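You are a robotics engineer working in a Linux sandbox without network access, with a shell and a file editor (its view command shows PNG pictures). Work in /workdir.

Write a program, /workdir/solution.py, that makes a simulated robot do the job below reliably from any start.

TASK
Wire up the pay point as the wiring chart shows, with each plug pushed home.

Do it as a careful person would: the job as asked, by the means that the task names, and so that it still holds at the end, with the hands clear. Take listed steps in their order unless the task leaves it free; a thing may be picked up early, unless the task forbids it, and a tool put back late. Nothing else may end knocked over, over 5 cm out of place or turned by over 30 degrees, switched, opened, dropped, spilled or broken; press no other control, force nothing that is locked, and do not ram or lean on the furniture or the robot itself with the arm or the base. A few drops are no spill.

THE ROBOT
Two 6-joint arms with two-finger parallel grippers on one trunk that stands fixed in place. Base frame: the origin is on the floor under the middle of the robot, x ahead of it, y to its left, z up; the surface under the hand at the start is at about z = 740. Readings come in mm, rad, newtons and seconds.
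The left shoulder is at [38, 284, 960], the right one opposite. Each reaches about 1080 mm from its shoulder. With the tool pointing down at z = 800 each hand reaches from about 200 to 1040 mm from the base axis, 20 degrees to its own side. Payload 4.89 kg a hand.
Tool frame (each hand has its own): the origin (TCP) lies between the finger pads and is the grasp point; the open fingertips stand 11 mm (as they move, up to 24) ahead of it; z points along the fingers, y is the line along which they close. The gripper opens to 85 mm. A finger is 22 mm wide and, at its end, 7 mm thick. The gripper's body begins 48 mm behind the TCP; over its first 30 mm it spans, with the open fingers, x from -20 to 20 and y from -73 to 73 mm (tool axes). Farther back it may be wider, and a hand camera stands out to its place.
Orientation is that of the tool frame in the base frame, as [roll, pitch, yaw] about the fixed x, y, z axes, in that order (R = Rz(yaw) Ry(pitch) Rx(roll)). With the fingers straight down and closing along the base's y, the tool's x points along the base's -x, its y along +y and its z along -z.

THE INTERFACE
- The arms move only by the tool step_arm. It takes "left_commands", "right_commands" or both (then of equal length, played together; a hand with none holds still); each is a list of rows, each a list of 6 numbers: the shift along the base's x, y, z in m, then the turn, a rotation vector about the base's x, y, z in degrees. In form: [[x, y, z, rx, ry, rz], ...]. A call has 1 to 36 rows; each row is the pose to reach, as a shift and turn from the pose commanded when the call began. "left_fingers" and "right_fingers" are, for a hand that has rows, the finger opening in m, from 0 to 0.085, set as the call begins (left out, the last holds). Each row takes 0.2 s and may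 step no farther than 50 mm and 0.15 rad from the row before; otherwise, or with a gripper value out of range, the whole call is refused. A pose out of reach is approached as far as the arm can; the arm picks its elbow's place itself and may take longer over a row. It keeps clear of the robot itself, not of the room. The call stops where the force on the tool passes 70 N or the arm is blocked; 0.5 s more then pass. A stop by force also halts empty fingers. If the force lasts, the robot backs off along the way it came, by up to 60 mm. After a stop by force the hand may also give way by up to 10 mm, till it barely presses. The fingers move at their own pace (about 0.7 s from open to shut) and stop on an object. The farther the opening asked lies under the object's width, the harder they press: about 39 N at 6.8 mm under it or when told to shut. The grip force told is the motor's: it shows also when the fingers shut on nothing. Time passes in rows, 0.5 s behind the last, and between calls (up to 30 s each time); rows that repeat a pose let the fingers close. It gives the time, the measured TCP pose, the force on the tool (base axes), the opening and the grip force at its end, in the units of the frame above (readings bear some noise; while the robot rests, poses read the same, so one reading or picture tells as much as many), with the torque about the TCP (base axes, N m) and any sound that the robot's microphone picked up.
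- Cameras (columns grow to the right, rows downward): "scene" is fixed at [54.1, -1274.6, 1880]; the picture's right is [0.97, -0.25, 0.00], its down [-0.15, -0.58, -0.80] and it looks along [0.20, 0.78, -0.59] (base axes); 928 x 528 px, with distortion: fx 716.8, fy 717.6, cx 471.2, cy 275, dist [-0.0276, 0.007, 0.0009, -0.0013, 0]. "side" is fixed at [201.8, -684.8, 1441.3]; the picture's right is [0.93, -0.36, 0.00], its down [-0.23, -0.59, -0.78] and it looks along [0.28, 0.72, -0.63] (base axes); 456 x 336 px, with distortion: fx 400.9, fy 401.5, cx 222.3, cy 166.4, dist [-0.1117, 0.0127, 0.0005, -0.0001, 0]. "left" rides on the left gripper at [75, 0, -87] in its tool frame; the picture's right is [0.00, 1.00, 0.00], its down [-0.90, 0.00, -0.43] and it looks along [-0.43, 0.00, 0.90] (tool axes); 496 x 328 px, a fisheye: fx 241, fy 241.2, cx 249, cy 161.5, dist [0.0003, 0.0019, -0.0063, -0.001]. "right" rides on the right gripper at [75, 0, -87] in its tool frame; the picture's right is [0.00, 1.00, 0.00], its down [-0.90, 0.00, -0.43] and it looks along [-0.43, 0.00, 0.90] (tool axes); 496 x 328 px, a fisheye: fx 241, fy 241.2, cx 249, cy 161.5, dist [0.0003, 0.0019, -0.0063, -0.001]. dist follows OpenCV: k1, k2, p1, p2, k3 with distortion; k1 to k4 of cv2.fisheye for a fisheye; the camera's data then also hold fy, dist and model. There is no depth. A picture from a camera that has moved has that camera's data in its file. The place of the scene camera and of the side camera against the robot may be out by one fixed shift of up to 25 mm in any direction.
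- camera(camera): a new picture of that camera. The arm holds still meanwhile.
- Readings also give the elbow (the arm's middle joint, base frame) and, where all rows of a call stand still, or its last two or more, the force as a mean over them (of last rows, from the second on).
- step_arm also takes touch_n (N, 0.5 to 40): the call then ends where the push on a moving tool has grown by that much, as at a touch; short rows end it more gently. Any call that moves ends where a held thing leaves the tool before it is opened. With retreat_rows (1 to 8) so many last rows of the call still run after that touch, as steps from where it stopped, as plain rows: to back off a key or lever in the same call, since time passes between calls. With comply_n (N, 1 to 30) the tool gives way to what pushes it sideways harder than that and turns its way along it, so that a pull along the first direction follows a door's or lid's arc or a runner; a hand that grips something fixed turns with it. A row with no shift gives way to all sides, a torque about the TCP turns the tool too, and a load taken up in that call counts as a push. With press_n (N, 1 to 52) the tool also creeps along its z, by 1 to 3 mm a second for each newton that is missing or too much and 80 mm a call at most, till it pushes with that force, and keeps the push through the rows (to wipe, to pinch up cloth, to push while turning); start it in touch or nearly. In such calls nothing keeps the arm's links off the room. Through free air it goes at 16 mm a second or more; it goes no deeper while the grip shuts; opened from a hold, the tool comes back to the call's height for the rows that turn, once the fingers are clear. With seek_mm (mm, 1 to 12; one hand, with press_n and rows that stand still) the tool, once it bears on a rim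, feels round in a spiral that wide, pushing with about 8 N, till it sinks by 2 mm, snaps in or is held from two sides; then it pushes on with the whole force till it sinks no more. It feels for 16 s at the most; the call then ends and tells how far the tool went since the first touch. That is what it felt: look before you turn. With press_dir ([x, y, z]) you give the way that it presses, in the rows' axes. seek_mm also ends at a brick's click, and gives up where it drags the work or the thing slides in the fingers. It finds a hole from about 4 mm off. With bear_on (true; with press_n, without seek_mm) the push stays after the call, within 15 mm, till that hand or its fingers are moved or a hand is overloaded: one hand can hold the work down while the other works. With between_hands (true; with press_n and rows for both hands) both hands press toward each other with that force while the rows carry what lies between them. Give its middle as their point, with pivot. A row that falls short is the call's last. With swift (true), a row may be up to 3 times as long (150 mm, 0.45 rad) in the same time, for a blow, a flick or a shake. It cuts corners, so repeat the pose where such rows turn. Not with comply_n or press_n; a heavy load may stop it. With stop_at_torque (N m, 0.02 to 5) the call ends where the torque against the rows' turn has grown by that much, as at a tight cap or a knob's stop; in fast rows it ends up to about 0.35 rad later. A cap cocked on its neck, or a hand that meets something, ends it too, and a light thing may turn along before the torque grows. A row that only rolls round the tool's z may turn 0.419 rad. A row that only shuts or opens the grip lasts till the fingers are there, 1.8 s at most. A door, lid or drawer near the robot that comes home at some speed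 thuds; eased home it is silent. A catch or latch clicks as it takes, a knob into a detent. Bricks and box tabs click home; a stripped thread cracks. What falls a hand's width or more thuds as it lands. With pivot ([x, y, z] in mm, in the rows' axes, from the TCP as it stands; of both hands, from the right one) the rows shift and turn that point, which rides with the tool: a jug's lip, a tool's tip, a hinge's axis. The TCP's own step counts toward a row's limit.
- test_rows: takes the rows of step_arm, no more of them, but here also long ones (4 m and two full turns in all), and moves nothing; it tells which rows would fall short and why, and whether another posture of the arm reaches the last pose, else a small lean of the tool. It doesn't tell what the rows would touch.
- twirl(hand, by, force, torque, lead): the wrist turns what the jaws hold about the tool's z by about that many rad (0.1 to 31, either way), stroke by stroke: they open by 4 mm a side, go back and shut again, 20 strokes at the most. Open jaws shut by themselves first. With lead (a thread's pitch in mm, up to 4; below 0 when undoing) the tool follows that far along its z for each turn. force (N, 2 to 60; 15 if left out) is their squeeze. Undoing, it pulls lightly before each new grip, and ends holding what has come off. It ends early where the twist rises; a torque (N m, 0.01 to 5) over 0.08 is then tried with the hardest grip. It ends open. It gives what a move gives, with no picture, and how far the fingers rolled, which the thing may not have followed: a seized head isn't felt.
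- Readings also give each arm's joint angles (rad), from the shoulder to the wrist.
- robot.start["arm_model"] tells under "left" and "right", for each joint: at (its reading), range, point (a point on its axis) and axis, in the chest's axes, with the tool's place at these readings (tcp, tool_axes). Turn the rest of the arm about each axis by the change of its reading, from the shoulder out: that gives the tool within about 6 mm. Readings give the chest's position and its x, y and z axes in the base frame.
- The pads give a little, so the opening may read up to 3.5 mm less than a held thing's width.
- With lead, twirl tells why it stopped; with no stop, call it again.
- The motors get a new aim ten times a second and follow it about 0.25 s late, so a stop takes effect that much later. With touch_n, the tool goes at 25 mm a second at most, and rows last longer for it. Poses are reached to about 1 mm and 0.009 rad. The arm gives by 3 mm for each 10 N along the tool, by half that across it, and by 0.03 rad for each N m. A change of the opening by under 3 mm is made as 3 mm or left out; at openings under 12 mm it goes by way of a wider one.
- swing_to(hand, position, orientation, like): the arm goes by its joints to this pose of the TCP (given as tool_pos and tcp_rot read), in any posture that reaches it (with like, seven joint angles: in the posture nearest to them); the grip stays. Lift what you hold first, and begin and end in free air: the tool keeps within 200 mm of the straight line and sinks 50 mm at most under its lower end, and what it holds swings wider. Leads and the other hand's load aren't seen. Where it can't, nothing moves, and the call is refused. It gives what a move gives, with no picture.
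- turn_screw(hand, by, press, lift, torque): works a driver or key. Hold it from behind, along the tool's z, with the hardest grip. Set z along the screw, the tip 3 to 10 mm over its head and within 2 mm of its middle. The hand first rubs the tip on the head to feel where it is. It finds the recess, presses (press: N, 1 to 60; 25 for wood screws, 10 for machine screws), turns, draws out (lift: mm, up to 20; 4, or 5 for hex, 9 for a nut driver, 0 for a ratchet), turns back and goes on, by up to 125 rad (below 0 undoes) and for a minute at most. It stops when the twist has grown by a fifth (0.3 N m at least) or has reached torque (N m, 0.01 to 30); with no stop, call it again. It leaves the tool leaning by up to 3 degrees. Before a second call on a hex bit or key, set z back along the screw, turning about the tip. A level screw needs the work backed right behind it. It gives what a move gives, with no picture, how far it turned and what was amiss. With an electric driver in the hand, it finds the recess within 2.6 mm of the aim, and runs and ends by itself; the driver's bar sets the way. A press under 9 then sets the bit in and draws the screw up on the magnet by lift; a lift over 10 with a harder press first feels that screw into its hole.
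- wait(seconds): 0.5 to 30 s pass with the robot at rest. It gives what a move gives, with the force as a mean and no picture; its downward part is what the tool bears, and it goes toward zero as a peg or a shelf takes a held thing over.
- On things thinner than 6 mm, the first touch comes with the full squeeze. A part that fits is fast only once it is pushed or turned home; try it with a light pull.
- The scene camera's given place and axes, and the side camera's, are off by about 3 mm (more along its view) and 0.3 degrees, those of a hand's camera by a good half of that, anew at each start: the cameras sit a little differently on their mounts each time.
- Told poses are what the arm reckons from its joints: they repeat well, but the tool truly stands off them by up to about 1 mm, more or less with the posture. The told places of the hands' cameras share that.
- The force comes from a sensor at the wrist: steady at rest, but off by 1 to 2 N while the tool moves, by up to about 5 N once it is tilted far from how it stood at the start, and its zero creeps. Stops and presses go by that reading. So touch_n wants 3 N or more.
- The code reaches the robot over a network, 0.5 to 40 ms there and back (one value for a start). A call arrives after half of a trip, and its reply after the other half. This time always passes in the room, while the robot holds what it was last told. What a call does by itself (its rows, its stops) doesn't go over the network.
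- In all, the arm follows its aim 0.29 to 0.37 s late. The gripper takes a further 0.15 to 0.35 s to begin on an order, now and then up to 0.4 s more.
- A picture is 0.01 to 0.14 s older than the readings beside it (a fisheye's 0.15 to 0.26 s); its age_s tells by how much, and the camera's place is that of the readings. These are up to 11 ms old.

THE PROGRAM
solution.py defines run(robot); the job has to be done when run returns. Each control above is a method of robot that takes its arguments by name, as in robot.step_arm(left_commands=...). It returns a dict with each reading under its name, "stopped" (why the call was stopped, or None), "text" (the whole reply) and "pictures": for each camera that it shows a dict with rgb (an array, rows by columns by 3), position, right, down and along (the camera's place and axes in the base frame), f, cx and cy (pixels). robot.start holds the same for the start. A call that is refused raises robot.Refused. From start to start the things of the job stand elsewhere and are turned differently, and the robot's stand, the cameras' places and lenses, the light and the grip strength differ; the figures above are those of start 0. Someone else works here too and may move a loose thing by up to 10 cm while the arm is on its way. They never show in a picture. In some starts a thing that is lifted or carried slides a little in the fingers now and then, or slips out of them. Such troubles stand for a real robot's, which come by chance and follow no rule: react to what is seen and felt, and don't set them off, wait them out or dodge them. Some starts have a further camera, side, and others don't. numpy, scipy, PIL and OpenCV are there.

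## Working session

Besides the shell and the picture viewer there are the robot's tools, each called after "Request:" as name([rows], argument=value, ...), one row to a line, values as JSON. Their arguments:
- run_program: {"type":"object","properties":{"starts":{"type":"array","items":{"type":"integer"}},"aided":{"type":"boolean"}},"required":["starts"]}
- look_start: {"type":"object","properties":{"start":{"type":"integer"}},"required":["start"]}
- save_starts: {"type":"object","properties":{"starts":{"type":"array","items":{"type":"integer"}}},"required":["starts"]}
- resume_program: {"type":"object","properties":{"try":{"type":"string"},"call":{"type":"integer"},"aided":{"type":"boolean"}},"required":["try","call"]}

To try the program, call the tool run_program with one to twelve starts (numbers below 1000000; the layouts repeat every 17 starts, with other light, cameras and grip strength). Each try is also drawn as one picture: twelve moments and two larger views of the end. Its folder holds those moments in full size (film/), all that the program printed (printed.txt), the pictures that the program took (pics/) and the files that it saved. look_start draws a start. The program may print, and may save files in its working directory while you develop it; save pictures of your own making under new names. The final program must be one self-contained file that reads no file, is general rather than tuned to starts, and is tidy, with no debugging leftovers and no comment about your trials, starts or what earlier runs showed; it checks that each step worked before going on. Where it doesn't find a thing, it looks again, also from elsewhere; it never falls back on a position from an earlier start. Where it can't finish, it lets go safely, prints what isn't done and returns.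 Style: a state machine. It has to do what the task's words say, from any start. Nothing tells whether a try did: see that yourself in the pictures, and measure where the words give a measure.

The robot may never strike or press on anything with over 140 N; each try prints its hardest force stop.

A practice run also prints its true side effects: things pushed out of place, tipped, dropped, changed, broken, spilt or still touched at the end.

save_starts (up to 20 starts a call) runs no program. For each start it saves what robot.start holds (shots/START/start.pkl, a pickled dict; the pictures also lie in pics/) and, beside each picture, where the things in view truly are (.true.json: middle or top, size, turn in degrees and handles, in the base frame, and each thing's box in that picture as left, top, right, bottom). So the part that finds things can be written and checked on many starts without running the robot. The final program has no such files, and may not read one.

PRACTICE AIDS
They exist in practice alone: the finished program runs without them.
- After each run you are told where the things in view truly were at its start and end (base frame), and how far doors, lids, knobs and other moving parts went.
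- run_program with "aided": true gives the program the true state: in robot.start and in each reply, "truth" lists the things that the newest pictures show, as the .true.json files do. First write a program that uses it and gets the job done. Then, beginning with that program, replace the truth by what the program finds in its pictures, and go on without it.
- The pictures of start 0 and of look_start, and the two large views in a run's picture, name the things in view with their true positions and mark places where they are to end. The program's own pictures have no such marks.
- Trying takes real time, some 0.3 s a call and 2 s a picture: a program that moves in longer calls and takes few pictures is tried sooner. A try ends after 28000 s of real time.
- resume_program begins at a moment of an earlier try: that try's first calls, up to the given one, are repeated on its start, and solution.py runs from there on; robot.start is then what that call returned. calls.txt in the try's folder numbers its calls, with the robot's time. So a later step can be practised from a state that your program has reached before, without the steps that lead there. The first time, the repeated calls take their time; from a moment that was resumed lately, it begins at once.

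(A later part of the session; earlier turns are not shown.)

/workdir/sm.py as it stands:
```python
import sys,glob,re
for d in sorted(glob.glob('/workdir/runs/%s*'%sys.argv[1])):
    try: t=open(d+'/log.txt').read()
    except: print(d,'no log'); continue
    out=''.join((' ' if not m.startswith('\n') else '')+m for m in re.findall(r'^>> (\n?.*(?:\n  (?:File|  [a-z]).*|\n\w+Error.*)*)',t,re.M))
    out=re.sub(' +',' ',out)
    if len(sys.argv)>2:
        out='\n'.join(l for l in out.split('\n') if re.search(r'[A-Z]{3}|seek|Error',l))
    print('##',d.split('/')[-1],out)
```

```bash
cd /workdir; python sq.py 020 | sed -E 's/#[0-9]+//g' | cut -c1-420; python sm.py 020_start17 | tail -3 | head -2 | cut -c1-260;  grep -m2 -B4 "out of reach" runs/020_start17/log.txt | cut -c1-230; grep -m1 -B7 "out of reach" runs/020_start31/log.txt | cut -c1-230
```

```text
020_start17 wB bB b+ bR^+ wH rR^+ r+ wP wR^+ wP wP^!edge wB^!arr!NOTDONE END t635 real1247
020_start18 b+ b+ yB y+ r+ rH!shut yP y+ rP rR r+ wB w+ wP wR^+ END t747 real1425
020_start21 b+ b+ w+ w+ rP r+ rH r+ yD yB y+ yP^ yP yP y+ END t728 real1349
020_start23 bB b+ b+ y+ rP^ r+ rR^+ yP y+ w+ wP wN wD^!edge wD!edge wD!edge wN^h wN!edge wD!edge!none wN wD^!edge wD!edge wN^h wN!edge wD!edge wD!edge wD!edge!none wN wD^ wD^!edge wN^h wD!edge wD!edge!none!NOTDONE END t1019 real1613
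020_start25 r+ rR^+ bR^+3 b+ w+ w+ yH^!met yH^!met yH^!met yH^!met yN^ yP yH^!met yH^!met yH^!met yP yH!met yP yP yP^ yP^ yP^!met yP^ yP^ yR^+3 yB yR^+ END t1100 real2265
020_start26 bB b+ bB!edge bB^!edge bR^+ y+ y+ w+ wB!arr!FORCE w+ rP^ rR^+ rP!met rP!POP!REPLUG bB^!edge r+ bB^!edge bB^!edge bB^!edge bB^!edge bB^!edge bB^!edge bB^!edge bB^!edge bB^!edge bB^!edge bB^!edge bB^!edge bB^!edge bB^!edge bB^!edge bB^!edge bB^!edge bB^!edge bB^!edge bB^!edge bB^!edge bB^!edge bB^!edge bB^!edge bB^!edge bB^!edge bB^!edge bB^!edge bB^!edge bB^!edge bB^!edge!NOTDONE END t2184 real3469
020_start27 b+ b+ w+ w+ r+ rP rR^+ yP^ y+ yP^ yP^ yH^ yR^+5 END t694 real1560
020_start28 b+ b+ w+ wP w+ y+!thud yR^+!POP!REPLUG wB^ w+!none rD!none!NOTDONE END t563 real1032
020_start29 b+ b+ wP wR^+ w+ r+ r+ yP yP yH^!shut yP^ yH y+ y+ END t720 real1587
020_start30 w+ w+ y+ yP y+ bR^+ b+ rH^!met rP^ rP^ rR^+ rB rR^+ END t637 real1394
020_start31 w+ w+ yB b+ bP^ bR^+ rR^+ rP r+ yB yR^+ yH^ yH^ yR^+3!arr!NOTDONE END t783 real1605
020_start33 b+ b+ wP yH y+ y+ rR^+7 rH^ rR^+ wH!met wN wP wH wD!edge wP w+ wH w+ END t824 real1749
#264 t509 white (419,6,0) 1.1 ->dev 0.75 EDGE RAISED(2.5,-2.8) err(-0.7,-0.5,0.1) -14 pitch-4 L PINCH d97 o20 (-55,0,0) c3.4 back w2.0 z-0.4 LAY (412,4) (406,-78) at (328,-50,3,-55,0,0) w2.0
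#287 t557 white (376,-67,-110) 1.5 ->dev 0.86 RAISED(4.4,-18.0) err(0.2,0.2,-0.1) -2 pitch-17 R BODY d16 o33 (71,0,0) c0.0 w17.2 z0.0 LAY (375,-65) (299,348) at (301,350,3,71,0,0) w16.8 PRINT Setback: the right hand did not get where it was sent PRINT Setback:
== release t610 real1223
   #315 t612 r3.2 r 2 [300.5 349.8 743. ] [70.9  0.1  0.1] F [1. 0. 1.] w 26.8 
   #316 t616 r4.5 r 10 [300.2 349.7 829.4] [70.9  0.1  0.1] F [0. 1. 0.] w 26.8 
== find t616 real1231
   #317 t618 r1.5 r 18 [300.3 349.7 864.2] [70.9 -0.2  0.1] F [ 0.  1. -1.] w 84.8 right hand out of reach, approached as far as the arm can: row 2 (row 2: the arm would mee
>> PRINT Setback: the right hand did not get where it was sent
== recover t618 real1232
== find t618 real1232
   #318 t619 r0.8 r 17 [300.2 349.8 865.2] [70.9 -0.2  0.1] F [ 1.  0. -0.] w 84.8 right hand out of reach, approached as far as the arm can: row 1 (row 1: the arm would mee
   #384 t673 r4.9 l 21 [ 477.3 -370.5  771.2] [-0.3 24.1  0.3] F [-3.  3. -1.] w 13.1 ([475.0, -371.0, 780.0], -89.0, 86) stopped in row 9 (left hand): the force on the tool changed by as much as was asked; the c
   #385 t681 r24.6 l 5 [ 482.1 -369.9  774.8] [ 0.1 24.6 -0.4] F [-0.  2. -1.] w 13.1 ([480.0, -370.0, 784.0], -89.0, 86) the left tool went since the first touch: [4.9, 0.7, 4.0] / stopped in row 5 (left hand): it sank and bears 
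   #386 t684 r6.6 l 22 [ 486.6 -369.9  774.4] [ 0.1 25.3  0.1] F [-3.  4. -1.] w 13.1 ([485.0, -370.0, 783.0], -89.0, 87) heard: snap / stopped in row 12 (left hand): the force on the tool changed by as much as was asked; the 
>> ins 30 seek 30*
>> z1,-3
== release t684 real1523
   #387 t686 r2.7 l 2 [ 487.5 -370.3  775.5] [ 0.  26.1 -0.7] F [-0.  1. -0.] w 23.2 ([485.0, -369.0, 783.0], -91.0, 88) 
   #388 t687 r0.9 l 8 [ 480.3 -370.5  790.1] [ 0.  26.1 -0.7] F [-0.  1. -1.] w 23.2 ([485.0, -369.0, 783.0], -91.0, 88) left hand out of reach, approached as far as the arm can: row 2 (row 2: the arm would meet
```

```bash
cd /workdir && ls && wc -l src/*.py && cat build.sh && cat src/p0.py src/p4.py
```

```text
__pycache__
build.sh
cal.py
data.py
dv.py
e1.py
e2.py
e3.py
e4.py
e5.py
e6.py
ed.py
ex.py
exp_carry.py
geo.py
lg.sh
lib0.py
mk3.py
mkexp.sh
mont.py
ov.py
pics
r11.pkl
r14.pkl
rd.sh
runs
sc.py
shots
sm.py
solution.py
sq.py
src
src_v14
src_v15
start0
t1.py
t10.py
t11.py
t12.py
t13.py
t14.py
t2.py
t3.py
t4.py
t5.py
t6.py
t7.py
t8.py
t9.py
tri015.pkl
unit.py
v
   82 src/dev.py
   50 src/p0.py
   79 src/p1.py
  232 src/p2.py
  276 src/p3.py
  172 src/p4.py
  285 src/p5.py
  487 src/p6.py
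   18 src/stress.py
 1681 total
#!/bin/bash
cd /workdir; cat src/p[0-9].py > solution.py; [ "$1" = final ] || cat src/dev.py >> solution.py; python -m py_compile solution.py
"""Wire up the pay point as its wiring chart shows.

Lengths are in mm, angles in degrees, forces in newtons, places in the base frame.
"""
import functools
import itertools
import re
from collections import Counter
from dataclasses import dataclass, field, replace

import cv2
import numpy as np
from scipy import ndimage
from scipy.optimize import least_squares
from scipy.spatial.transform import Rotation

TABLE = 740.0
X, Y, Z = np.eye(3)

# The gripper and its camera, in the tool frame.
FINGERTIP = 24.8
FULLY_OPEN = 85.0
LENS = np.array([75.0, 0.0, -87.0])
LENS_AXES = np.array([[0, 1, 0], [-0.9029, 0, -0.4299], [-0.4299, 0, 0.9029]])


class Trouble(Exception):
    """A step did not work."""


def turn(axis, degrees):
    return Rotation.from_euler(axis, degrees, degrees=True).as_matrix()


def bearing(degrees):
    return np.array([np.cos(np.radians(degrees)), np.sin(np.radians(degrees)), 0.0])


def wrap(degrees):
    return (degrees + 180.0) % 360.0 - 180.0


def unit(vector):
    return vector / np.linalg.norm(vector, axis=-1, keepdims=True)


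def frame(heading, pitch=0.0, roll=0.0):
    """Axes ahead, left and up of a thing that is turned, rolled and then raised at its nose."""
    return turn("z", heading) @ turn("x", roll) @ turn("y", -pitch)


# ---------------------------------------------------------------- the hands

@dataclass(frozen=True, eq=False)
class Pose:
    """The middle between the shut fingertips, and how the hand stands.

    Heading is the way that its camera faces, tilt how far the fingers are swung that way.
    """
    tip: np.ndarray
    heading: float = 0.0
    tilt: float = 0.0
    roll: float = 0.0

    @property
    def axes(self):
        return frame(self.heading, self.tilt, self.roll) * [-1, 1, -1]

    @property
    def tcp(self):
        return self.tip - FINGERTIP * self.axes[:, 2]

    @property
    def angles(self):
        return np.array([self.heading, self.tilt, self.roll])

    def shifted(self, by):
        return replace(self, tip=self.tip + by)

    @property
    def height(self):
        return self.tip[2] - TABLE

    def at_height(self, height):
        return replace(self, tip=np.r_[self.tip[:2], TABLE + height])

    def on_table(self, opening):
        """The pose moved along the fingers till the lowest corner of their tips is on the table."""
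        lowest = np.abs(self.axes[2, :2]) @ [11, opening / 2 + 7]
        return self.drawn_back((self.height - lowest) / self.axes[2, 2])

    def drawn_back(self, by):
        return self.shifted(-by * self.axes[:, 2])

    def row_to(self, other):
        twist = Rotation.from_matrix(other.axes @ self.axes.T).as_rotvec(degrees=True)
        return [float(value) for value in (*(other.tcp - self.tcp) / 1000, *twist)]


def steps_through(poses, step):
    """The poses from the first on through the others, at most a step or 7.5 degrees apart."""
    steps = []
    for a, b in zip(poses, poses[1:]):
        count = int(np.ceil(max(np.linalg.norm(b.tcp - a.tcp) / step,
                                np.linalg.norm(b.angles - a.angles) / 7.5, 0.5)))
        steps += [Pose(a.tip + (b.tip - a.tip) * share, *(a.angles + (b.angles - a.angles) * share))
                  for share in np.arange(1, count + 1) / count]
    return steps


def finger_order(opening):
    return float(np.clip(opening, 0, FULLY_OPEN)) / 1000


class Rig:
    """The robot, its newest readings, and the sounds that it has heard."""

    def __init__(self, robot):
        self.robot, self.readings, self.heard = robot, robot.start, Counter()
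        self.hands = (Hand(self, "left", 1), Hand(self, "right", -1))

    def step(self, **arguments):
        try:
            self.readings = self.robot.step_arm(**arguments)
        except self.robot.Refused as refusal:
            raise Trouble(f"a move was refused: {refusal}") from refusal
        for line in self.readings["text"].splitlines():
            if line.startswith("heard"):
                self.heard.update(re.findall(r"snap|pop", line))
        return self.readings["stopped"]

    def move(self, routes, openings=None, step=42.0, settle=2, **options):
        """Leads the hands through their poses together; False if a force stopped them."""
        starts = {hand: hand.pose for hand in routes}
        steps = {hand: steps_through([starts[hand], *poses], step) for hand, poses in routes.items()}
        count = max(map(len, steps.values())) + settle
        for first in range(0, count, 24):
            arguments = dict(options)
            for hand, poses in steps.items():
                part = [poses[min(i, len(poses) - 1)] for i in range(first, min(first + 24, count))]
                arguments[hand.name + "_commands"] = [starts[hand].row_to(pose) for pose in part]
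                starts[hand] = part[-1]
                if first == 0 and hand in (openings or {}):
                    arguments[hand.name + "_fingers"] = finger_order(openings[hand])
            if self.step(**arguments):
                return False
        return True


class Hand:
    def __init__(self, rig, name, side):
        self.rig, self.name, self.side, self.lens = rig, name, side, LENS

    def read(self, what):
        return np.array(self.rig.readings[f"{self.name}_{what}"], float)

    @property
    def opening(self):
        return float(self.read("gripper_width"))

    @property
    def pose(self):
        axes = Rotation.from_euler("xyz", self.read("tcp_rot")).as_matrix()
        heading, roll, dip = Rotation.from_matrix(axes * [-1, 1, -1]).as_euler("ZXY", degrees=True)
        joints = np.degrees(self.read("joint angles"))
        wound = self.side * (joints[-1] - joints[0])
        return Pose(self.read("tool_pos") + FINGERTIP * axes[:, 2], wound + wrap(heading - wound),
                    -dip, roll)

    def holds(self, width):
        return -1.8 < self.opening - width < 2.2

    def picture(self):
        return self.rig.robot.camera(camera=self.name)["pictures"][self.name]

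    def view(self, picture=None):
        pose = self.pose
        return View(picture or self.picture(), pose.tcp + pose.axes @ self.lens,
                    LENS_AXES @ pose.axes.T)

    def move(self, *poses, opening=None, **options):
        return self.rig.move({self: poses}, None if opening is None else {self: opening}, **options)

    def go(self, *poses, **options):
        """A move that has to arrive."""
        if not self.move(*poses, **options) or np.linalg.norm(self.pose.tip - poses[-1].tip) > 8:
            raise Trouble(f"the {self.name} hand did not get where it was sent")

    def grip(self, opening):
        self.rig.step(**{self.name + "_commands": [[0.0] * 6] * 2,
                         self.name + "_fingers": finger_order(opening)})

    def touch(self, pose):
        """Goes slowly toward the pose, till it meets something."""
        self.move(pose, step=2, settle=0, touch_n=4)

    def push(self, line, way, force):
        """Pushes along the line through a pose up to this force, making up for the arm's sag."""
        start = line.shifted(way * ((self.pose.tip - line.tip) @ way))
        loaded = replace(start.shifted(16 * way + 1.1 * Z), tilt=start.tilt + 1.5)
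        self.move(start, loaded, loaded.shifted(24 * way), step=2, settle=0, touch_n=force)

    def feel_round(self, way, point):
        """Feels for a hole with the held thing's point, given from the TCP."""
        self.rig.step(**{self.name + "_commands": [[0.0] * 6] * 5}, press_n=9, seek_mm=4,
                      press_dir=way.tolist(), pivot=point.tolist())

    def sway(self, by, way, force):
        """Keeps up a push while the hand is shifted across it."""
        self.move(self.pose.shifted(by), step=0.75, press_n=force, press_dir=way.tolist())

    def reaches(self, poses):
        start = self.pose
        steps = steps_through([start, *poses], 60)
        chosen = np.unique(np.linspace(0, len(steps) - 1, 36).round().astype(int))
        rows = [start.row_to(steps[i]) for i in chosen]
        try:
            reply = self.rig.robot.test_rows(**{self.name + "_commands": rows})
        except self.rig.robot.Refused:
            return False
        return "fall short" not in reply["text"]
```

```bash
cd /workdir && cat src/p6.py
```

```text
# ---------------------------------------------------------------- the job

MOST_ROUNDS = 50


class Job:
    """A state machine: each state does one step, checks it and returns the next state."""

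    def __init__(self, robot):
        self.rig = Rig(robot)
        self.station = None
        self.overview, self.close_views, self.others = [], [], []
        self.hand = self.plug = self.socket = self.grip = None
        self.taken_at = None    # the hand's pose when it shut; None while it holds nothing
        self.rounds = 0
        self.dismissed = []     # plugs that proved false or out of reach as things lie now
        self.mishaps = []       # grips that did not work
        self.laid_at = []       # where plugs were taken from and laid down
        self.relaid = Counter()     # how often each lead was laid down since it last went in
        self.retried = []       # sockets whose plugs were tried by hand since the last pick-up

    def run(self):
        state = self.survey
        while state:
            try:
                state = state()
            except Trouble as trouble:
                print("Setback:", trouble)
                self.rounds += 1
                state = self.recover if self.station and self.rounds < MOST_ROUNDS else self.give_up

    # ------------------------------------------------------------ getting about

    def look_both(self, x, ys, height, tilt):
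        self.spread([Pose(np.array([x, y, TABLE + height]), 0, tilt) for y in ys])
        return [hand.view() for hand in self.rig.hands]

    def look_over_table(self, before, asides, height):
        places = [self.station.place(before, aside, height) for aside in asides]
        self.spread([Pose(place, self.station.front.heading) for place in places])
        return [TableView(hand.view(), self.station.front) for hand in self.rig.hands]

    def spread(self, poses):
        """Sends both hands to their poses, first one that stands in the other's way."""
        routes = {}
        for hand, pose in zip(self.rig.hands, poses):
            height = min(pose.height, TRAVEL)
            routes[hand] = [hand.pose.at_height(height), pose] if hand.pose.height < height else [pose]
        for hand, other in zip(self.rig.hands, reversed(poses)):
            if hand.side * (hand.pose.tip[1] - other.tip[1]) < 220:
                hand.go(*routes[hand], opening=None if hand.pose.height < LOOK else FULLY_OPEN)
                routes[hand] = routes[hand][-1:]
        self.rig.move(routes, dict.fromkeys(routes, FULLY_OPEN))
        if any(np.linalg.norm(hand.pose.tip - route[-1].tip) > 8 for hand, route in routes.items()):
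            raise Trouble("a hand did not get where it was sent")

    def route_to(self, pose, opening=FULLY_OPEN):
        return self.station.free_route(self.hand.pose, pose, opening)

    def withdraw(self, hand):
        """Draws an empty hand out from among the cords, opening it wider while one holds it back."""
        out = hand.pose.drawn_back(HOVER)
        upright = replace(out, roll=0.0).at_height(max(out.height + 10, LOOK + 5))
        route = [out, upright] if self.station.way_is_clear([out, upright], hand.opening) else [out]
        for force in (7, 12, 40):
            route = [pose for pose in route[:-1] if pose.height > hand.pose.height] + route[-1:]
            if hand.move(*route, step=12, touch_n=force):
                return
            wider = hand.opening + 25
            if self.station.room(hand.pose, wider) > 2:
                hand.grip(wider)

    def parked(self, hand):
        y = np.clip(self.station.middle[1] + hand.side * 390, -400, 400)
        return Pose(np.array([370, y, TABLE + 340]))

    def hands_near(self, *places):
        return sorted(self.rig.hands, key=lambda hand: -hand.side * sum(place[1] for place in places))

    def work_with(self, hand):
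        """Parks the other hand."""
        self.hand = next(other for other in self.rig.hands if other is not hand)
        parked = self.parked(self.hand)
        if np.linalg.norm(self.hand.pose.tip - parked.tip) > 10:
            self.hand.go(*self.route_to(parked))
        self.hand = hand

    # ------------------------------------------------------------ choosing

    def candidates(self, finder, least):
        """For each lead that is not done, the plugs that the finder sees with at least this score."""
        leads = []
        for colour in filter(self.station.empty, COLOURS):
            plugs = [plug for plug in finder(self.overview, self.station, colour)
                     if plug.score >= least and not any(
                         other.colour == colour and np.linalg.norm(other.centre - plug.centre) < 15
                         for other in self.dismissed)]
            if plugs:
                leads.append(plugs[:len(self.station.empty(colour))])
        return leads

    def lead_cost(self, plugs):
        """A begun lead comes first, then one that no loose lead covers, then one near the devices."""
        station, colour = self.station, plugs[0].colour
        loose = list(filter(station.empty, COLOURS))
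        covered = any(is_covered(self.overview, plug, loose) for plug in plugs)
        nearest = min(station.front.distance(plug.centre) for plug in plugs)
        return 3 * covered - 2 * len(station.filled(colour)) + nearest / 200 - plugs[-1].score

    def plug_cost(self, plug, plugs):
        """A free plug comes first, one whose mate will land well, then one near the devices."""
        risk = sum(swing_risk(self.station, plug, mate, self.socket_for(plug, plugs))
                   for mate in plugs if mate is not plug)
        return (risk + 2 * is_covered(self.overview, plug, COLOURS) - 2 * min(plug.score, 1.0)
                + self.station.front.distance(plug.centre) / 100)

    def socket_for(self, plug, plugs):
        """Of a lead's two plugs, the one on the left as they lie goes to the socket on the left."""
        empty = self.station.empty(plug.colour)
        mates = [other for other in plugs if other is not plug]
        if mates:
            return empty[int((mates[0].centre - plug.centre) @ bearing(plug.heading + 90) > 0)]
        return min(empty, key=lambda socket: np.linalg.norm(socket.place - plug.centre))

    def before_socket(self, pose):
        seat = self.station.seat_pose(self.socket, self.plug, pose)
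        return seat.shifted(-(self.plug.shape.nose + 22) * self.station.front.inward)

    def reachable(self, grips):
        """The first of the grips that the hand can take and carry on with."""
        refused = []
        for grip in grips:
            pose = grip.pose
            if any(np.linalg.norm(pose.tip - other.tip) < 20
                   and np.linalg.norm(pose.angles - other.angles) < 5 for other in refused):
                continue
            turned = replace(pose, heading=pose.heading - 360 * np.sign(pose.heading))
            for start in [pose] + [turned] * bool(abs(pose.heading) > 150):
                route = self.route_to(start.drawn_back(HOVER), grip.opening) + [start]
                end = self.before_socket(start) if grip.ready else start.at_height(CARRY)
                if self.hand.reaches(route + self.station.carry_route(start, end)):
                    return replace(grip, pose=start)
            refused.append(pose)
            if len(refused) == 60:
                break
        return None

    def lift_off(self):
        """The poses that draw the held plug out from under a cord, where there is room for that."""
        start = self.hand.pose
        route = [start.shifted(3 * Z), start.shifted(3 * Z + self.grip.back_out)]
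        if (start.height < 15 and self.grip.back_out.any()
                and self.station.way_is_clear(route, self.hand.opening) and self.hand.reaches(route)):
            return route
        return [start]

    def lay_routes(self):
        """Bare spots for the held plug, the best first, and routes that bring it over them.

        A plug that hangs over the table's edge is hauled up on the way, one that stands on edge
        is tipped over, and a lead that has been laid down again and again is drawn straight.
        """
        hand, station, front = self.hand, self.station, self.station.front
        start, away, span = hand.pose, self.lift_off(), LEAD_SPAN
        reach = (self.plug.centre - self.taken_at.tip) @ frame(self.taken_at.heading)
        facing = wrap(self.plug.heading + start.heading - self.taken_at.heading)
        plug = replace(self.plug, centre=start.tip + frame(start.heading) @ reach,
                       heading=np.clip(facing, -100, 100))
        self.laid_at.append(plug.centre)
        anchors = [socket.place for socket in station.filled(plug.colour)]
        if plug.score == 0 and front.distance(plug.centre) > station.depth / 2:
            top = replace(start, tip=(anchors or [start.tip])[0]).at_height(HAUL)
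            away = [start.at_height(20), station.within(top, 90, 90)]
            span = np.linalg.norm(start.tip - top.at_height(0).tip) - 40 if anchors else span
            plug = replace(plug, centre=away[-1].tip, heading=facing)
        elif anchors and self.relaid[plug.colour] > 1:
            side = np.sign((self.socket.place - anchors[0]) @ front.left)
            plug = replace(plug, centre=anchors[0] - 150 * front.inward + 380 * side * front.left,
                           heading=80 * side)
        on_edge = plug.shape.flat and hand.holds(ON_EDGE.width)
        rolls = (-1) ** self.rounds * np.array([35, -35, 0] if on_edge else [0])
        headings = (start.heading + plug.heading - facing, start.heading)
        for place in free_places(self.overview, station, plug, self.others, self.laid_at[-4:], span):
            for heading, roll in itertools.product(headings, rolls):
                end = Pose(place - frame(heading) @ reach, heading, start.tilt, roll).at_height(25)
                if station.room(end.at_height(5), FLAT.width + 10) > 3:
                    yield place, away + station.carry_route(away[-1], end)

    # ------------------------------------------------------------ states

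    def survey(self):
        """Finds the devices and their sockets, and reads the chart."""
        for x in (345, 420, 300):
            tops = self.look_both(x, (170, -170), 280, 0)
            front = find_front(tops)
            if front:
                break
        else:
            raise Trouble("the pay point was not found")
        face = front.point[0]
        self.spread([Pose(np.array([face - 20, y, TABLE + 275]), 0, 58) for y in (130, -130)])
        charts, fronts = [], []
        for hand in self.rig.hands:
            picture = hand.picture()
            hand.lens = locate_lens(picture)
            charts.append(hand.view(picture))
        for back, height in ((76, 125), (95, 140), (60, 150)):
            for ys in ((270, -60), (165, -165), (60, -270)):
                fronts += self.look_both(max(face - back, 424), ys, height, 33)
            found = find_sockets(fronts[-6:], front) or find_sockets(fronts, front)
            if found:
                break
        else:
            raise Trouble("the sockets were not all found")
        front, sockets = found
        hub, devices = split_off_hub(sockets)
        wiring = read_chart(charts, fronts, front, hub, devices)
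        for ys in ((230, -70), (70, -230), (150, -150)):
            if not wiring:
                charts += self.look_both(face + 20, ys, 320, 48)
                wiring = read_chart(charts, fronts, front, hub, devices)
        if not wiring:
            raise Trouble("the chart could not be read")
        for number, (socket, (colour, device)) in enumerate(zip(hub, wiring), 1):
            socket.colour = device.colour = colour
            socket.on_hub = True
            socket.name, device.name = f"hub socket {number}", f"the {colour} lead's device"
        depth = table_depth([TableView(top, front) for top in tops], front)
        self.station = Station(front, sockets, depth)
        return self.find

    def find(self):
        """Looks over the table and picks the next plug and its socket."""
        station = self.station
        if self.rig.heard["pop"] or not station.empty():
            return self.inspect
        self.rounds += 1
        if self.rounds > MOST_ROUNDS:
            return self.give_up
        shift, self.overview = -station.middle[1] / 2, []
        for before, asides, height in ((165, (170, -170), 280), (170, (270, -60), 180),
                                       (170, (60, -270), 180), (50, (170, -170), 220)):
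            self.overview += self.look_over_table(before, np.add(asides, shift), height)
            leads = self.candidates(loose_plugs, 0.85)
            if leads:
                break
        leads = leads or self.candidates(hidden_plugs, 0) or self.candidates(loose_plugs, 0)
        if not leads:
            self.dismissed.clear()
            self.rounds += 5
            raise Trouble("no plug was found that can be taken")
        plugs = min(leads, key=self.lead_cost)
        self.plug = min(plugs, key=lambda plug: self.plug_cost(plug, plugs))
        self.others = [plug for plug in itertools.chain(*leads) if plug is not self.plug]
        self.socket = self.socket_for(self.plug, plugs)
        self.dismissed.append(self.plug)
        return self.examine

    def examine(self):
        """Looks at the plug closely from three sides."""
        station, plug, front = self.station, self.plug, self.station.front
        above = Pose(plug.centre + 25 * front.inward, front.heading).at_height(LOOK)
        above = station.within(above, 40, station.depth - 50)
        third = above.shifted(front.inward * (60 if front.distance(above.tip) > 150 else -60))
        for hand in self.hands_near(plug.centre, self.socket.place):
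            self.work_with(hand)
            first, second = (above.shifted(aside * hand.side * front.left) for aside in (48, -48))
            if hand.reaches(self.route_to(first) + [second, third]):
                break
        else:
            return self.find
        self.close_views = []
        for pose in (first, second, third):
            hand.go(*self.route_to(pose), opening=FULLY_OPEN)
            self.close_views.append(TableView(hand.view(), front))
        if plug.score == 0:
            return self.choose
        self.plug = plug = measure_plug(self.close_views, plug)
        if plug.score < 0.6:
            return self.find
        for socket in station.sockets:
            if np.linalg.norm(station.seated_plug(socket).along(-10) - plug.centre) < 24:
                self.socket = socket
                return self.replug if socket in station.empty(plug.colour) else self.find
        return self.choose

    def choose(self):
        """Picks a hand and a grip, if possible one with which the plug can go straight in."""
        station, plug = self.station, self.plug
        grips = [grip for grip in grips_for(plug, station, self.close_views)
                 if all(np.linalg.norm(grip.pose.tip - other.pose.tip) > 8 for other in self.mishaps)]
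        can_rake = plug.score > 0 and station.front.distance(plug.centre) < 45 and station.rake_pose(plug)
        if can_rake:
            grips = [grip for grip in grips
                     if not grip.pose.roll or grip.on_body and not self.mishaps]
        by_use = sorted(self.rig.hands, key=lambda hand: hand is not self.hand)
        for ready, hands in ((True, by_use), (False, self.hands_near(plug.centre))):
            some = [grip for grip in grips if grip.ready == ready]
            for hand in hands if some else ():
                self.work_with(hand)
                self.grip = self.reachable(some)
                if self.grip:
                    return self.grasp
        self.mishaps.clear()
        return self.rake if can_rake else self.find

    def rake(self):
        """Draws a plug that lies too near the devices for a grip out with the shut fingertips."""
        front, pose = self.station.front, self.station.rake_pose(self.plug)
        self.work_with(self.hands_near(self.plug.centre)[0])
        hand = self.hand
        hand.go(*self.route_to(pose.drawn_back(HOVER), 0), opening=0, step=30)
        hand.move(pose.drawn_back(-6), step=4, settle=0, touch_n=4)
        hand.move(hand.pose.shifted(-26 * front.inward), step=2, press_n=5, press_dir=[0, 0, -1])
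        hand.move(hand.pose.drawn_back(HOVER), step=12)
        self.mishaps.clear()
        self.dismissed.clear()
        return self.find

    def grasp(self):
        """Feels down to the table on both sides of the plug or its cord, and shuts the fingers."""
        hand, grip, plug = self.hand, self.grip, self.plug
        self.dismissed.pop()
        hand.go(*self.route_to(grip.pose.drawn_back(HOVER), grip.opening), opening=grip.opening, step=30)
        if grip.on_body:
            seen = fit_plug([TableView(hand.view(), self.station.front)], plug)
            if seen.score < 0.4 or np.linalg.norm(seen.centre - plug.centre) > 5:
                raise Trouble(f"the {plug.colour} plug is no longer where it was seen")
        self.mishaps.append(grip)
        self.retried.clear()
        if hand.move(grip.pose.drawn_back(7), step=5, touch_n=5):
            hand.touch(grip.pose.shifted(-7 * Z))
        short = hand.pose.height - grip.pose.height
        if short > (4.5 if grip.on_body else 2.5):
            raise Trouble(f"a finger met something beside the {plug.colour} plug")
        if grip.on_body and abs(grip.pose.roll) > 6:
            hand.grip(plug.shape.width + 3.5)
            hand.touch(hand.pose.shifted(-7 * Z))
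        elif grip.on_body:
            hand.move(hand.pose.at_height(max(hand.pose.height + 1.5, OVER_CORDS * grip.over_cords)))
        hand.grip(0)
        shape = self.socket.shape
        least, most = (shape.height - 2, np.hypot(shape.width, shape.height)) if grip.on_body else (1, 9)
        if not least < hand.opening < most:
            raise Trouble(f"the fingers shut to {hand.opening:.0f} mm at the {plug.colour} plug")
        self.taken_at = hand.pose
        self.mishaps.clear()
        self.dismissed.clear()
        return self.carry if grip.ready and short < 2 and hand.holds(shape.width) else self.lay_down

    def carry(self):
        """Brings the plug before its socket."""
        hand, route = self.hand, self.lift_off()
        route += self.station.carry_route(route[-1], self.before_socket(self.taken_at))
        arrived = hand.move(*route, step=20, touch_n=min(6 + 2 * self.relaid[self.plug.colour], 14))
        if not hand.holds(self.plug.shape.width):
            raise Trouble(f"the {self.plug.colour} plug slipped in the fingers")
        if not arrived:
            raise Trouble(f"the {self.plug.colour} lead was held back on its way")
        return self.insert

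    def insert(self):
        """Pushes the plug in until it snaps, feeling for the socket if it doesn't go at once."""
        hand, socket, front = self.hand, self.socket, self.station.front
        seat = self.station.seat_pose(socket, self.plug, self.taken_at)
        point = socket.place + socket.shape.nose * front.inward - seat.tcp
        for _, place, _ in spot_sockets(hand.view(), front, socket.place, 8, 8, [socket.shape])[:1]:
            seat = seat.shifted(front.left * ((place - socket.place) @ front.left))
        heard, way = self.rig.heard, front.inward
        heard["snap"] = 0
        hand.move(seat.shifted(-(socket.shape.nose + 6) * way), step=5, touch_n=5)
        hand.touch(seat.shifted(12 * way))
        touched = hand.pose
        hand.push(seat, way, 30)
        if not heard["snap"] and (hand.pose.tip - touched.tip) @ way < 2:
            hand.feel_round(way, point)
            hand.push(hand.pose, way, 30)

        def stuck():
            travel = (hand.pose.tip - touched.tip) @ way
            return not heard["snap"] and travel < socket.shape.nose + 2

        first = Z if self.plug.pitch > 3 or hand.pose.height < seat.height - 2 else -Z
        for by in (3, 3, -3, -3, -3, -3):
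            if stuck():
                hand.sway(by * first, way, 28)
        if stuck():
            hand.push(hand.pose, way, 40)
        if not heard["snap"]:
            hand.move(hand.pose.shifted(-35 * way), step=4)
            raise Trouble(f"the {socket.colour} plug did not go into {socket.name}")
        socket.filled, self.relaid[socket.colour] = True, 0
        return self.release

    def release(self):
        """Lets go and draws the hand back."""
        self.taken_at = None
        self.hand.grip(self.hand.opening + 10)
        self.withdraw(self.hand)
        return self.find

    def lay_down(self):
        """Lays the held plug on a bare spot, from where it can be taken anew."""
        hand, station = self.hand, self.station
        for place, route in self.lay_routes():
            if hand.reaches(route + [route[-1].at_height(5), route[-1].drawn_back(HOVER)]):
                self.laid_at.append(place)
                hand.move(*route, step=20, touch_n=6)
                break
        self.relaid[self.plug.colour] += 1
        down = hand.pose.at_height(hand.pose.on_table(hand.opening + 10).height + 2)
        if hand.opening > 1 and hand.pose.height > down.height and station.way_is_clear(
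                [hand.pose, down], hand.opening):
            hand.move(down, step=3, touch_n=4)
        return self.release

    def recover(self):
        """After a setback: lays down what is held, or lets go, and begins the round anew."""
        if self.taken_at and self.hand.opening > 1:
            return self.lay_down
        self.taken_at = None
        for hand in self.rig.hands:
            if hand.pose.height < LOOK - 5:
                hand.grip(max(hand.opening, min(hand.opening + 8, 25)))
                self.withdraw(hand)
        return self.find

    def inspect(self):
        """Looks down on the plugs in their sockets; a doubt or a pop has one tried by hand."""
        station, front = self.station, self.station.front
        views = [view for asides in ((250, -70), (70, -250))
                 for view in self.look_over_table(-45, asides, 200)]

        def gap(socket):
            seated = station.seated_plug(socket)
            view = min(views, key=lambda view: np.linalg.norm(view.origin - socket.place))
            seen = fit_plug([view], seated)
            return np.linalg.norm(seated.centre - seen.centre) if seen.score > 0.5 else np.inf

        gaps = {socket: gap(socket) for socket in station.filled() if socket not in self.retried}
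        if gaps and (self.rig.heard["pop"] or max(gaps.values()) > 5):
            self.socket = max(gaps, key=gaps.get)
            return self.replug
        self.rig.heard["pop"] = 0
        return self.find if station.empty() else self.finish

    def replug(self):
        """Takes the plug at a socket, if one is there, and draws it back to push it in anew."""
        station, socket, heard = self.station, self.socket, self.rig.heard
        self.retried.append(socket)
        self.plug = plug = station.seated_plug(socket)
        pose = Pose(plug.along(plug.shape.length / 2 - GRIP_DEPTH - 3) - 5 * Z, plug.heading, GRIP_TILT)
        self.grip = grip = Grip(pose, plug.shape.width + 14)
        self.work_with(self.hands_near(socket.place)[0])
        hand, socket.filled = self.hand, False
        hand.go(*self.route_to(pose.drawn_back(HOVER), grip.opening), opening=grip.opening, step=30)
        hand.move(pose, step=5, touch_n=4)
        hand.grip(0)
        if hand.holds(plug.shape.width):
            self.taken_at = hand.pose
            hand.move(self.before_socket(hand.pose), step=3)
            socket.filled = not hand.holds(plug.shape.width)
        heard["pop"] = max(heard["pop"] - (not socket.filled), 0)
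        return self.insert if hand.holds(plug.shape.width) else self.release

    def finish(self):
        self.spread([self.parked(hand) for hand in self.rig.hands])
        print("All leads are plugged in as the chart shows.")

    def give_up(self):
        """Lets go, takes the hands away and tells what is left to do."""
        try:
            if self.taken_at and self.hand.opening > 1:
                self.lay_down()
                self.release()
            if self.station:
                self.spread([self.parked(hand) for hand in self.rig.hands])
        except Trouble as trouble:
            print("Setback:", trouble)
        missing = [socket.name for socket in self.station.empty()] if self.station else ["any socket"]
        print("Not done: no plug in", ", ".join(missing))


def run(robot):
    Job(robot).run()
```

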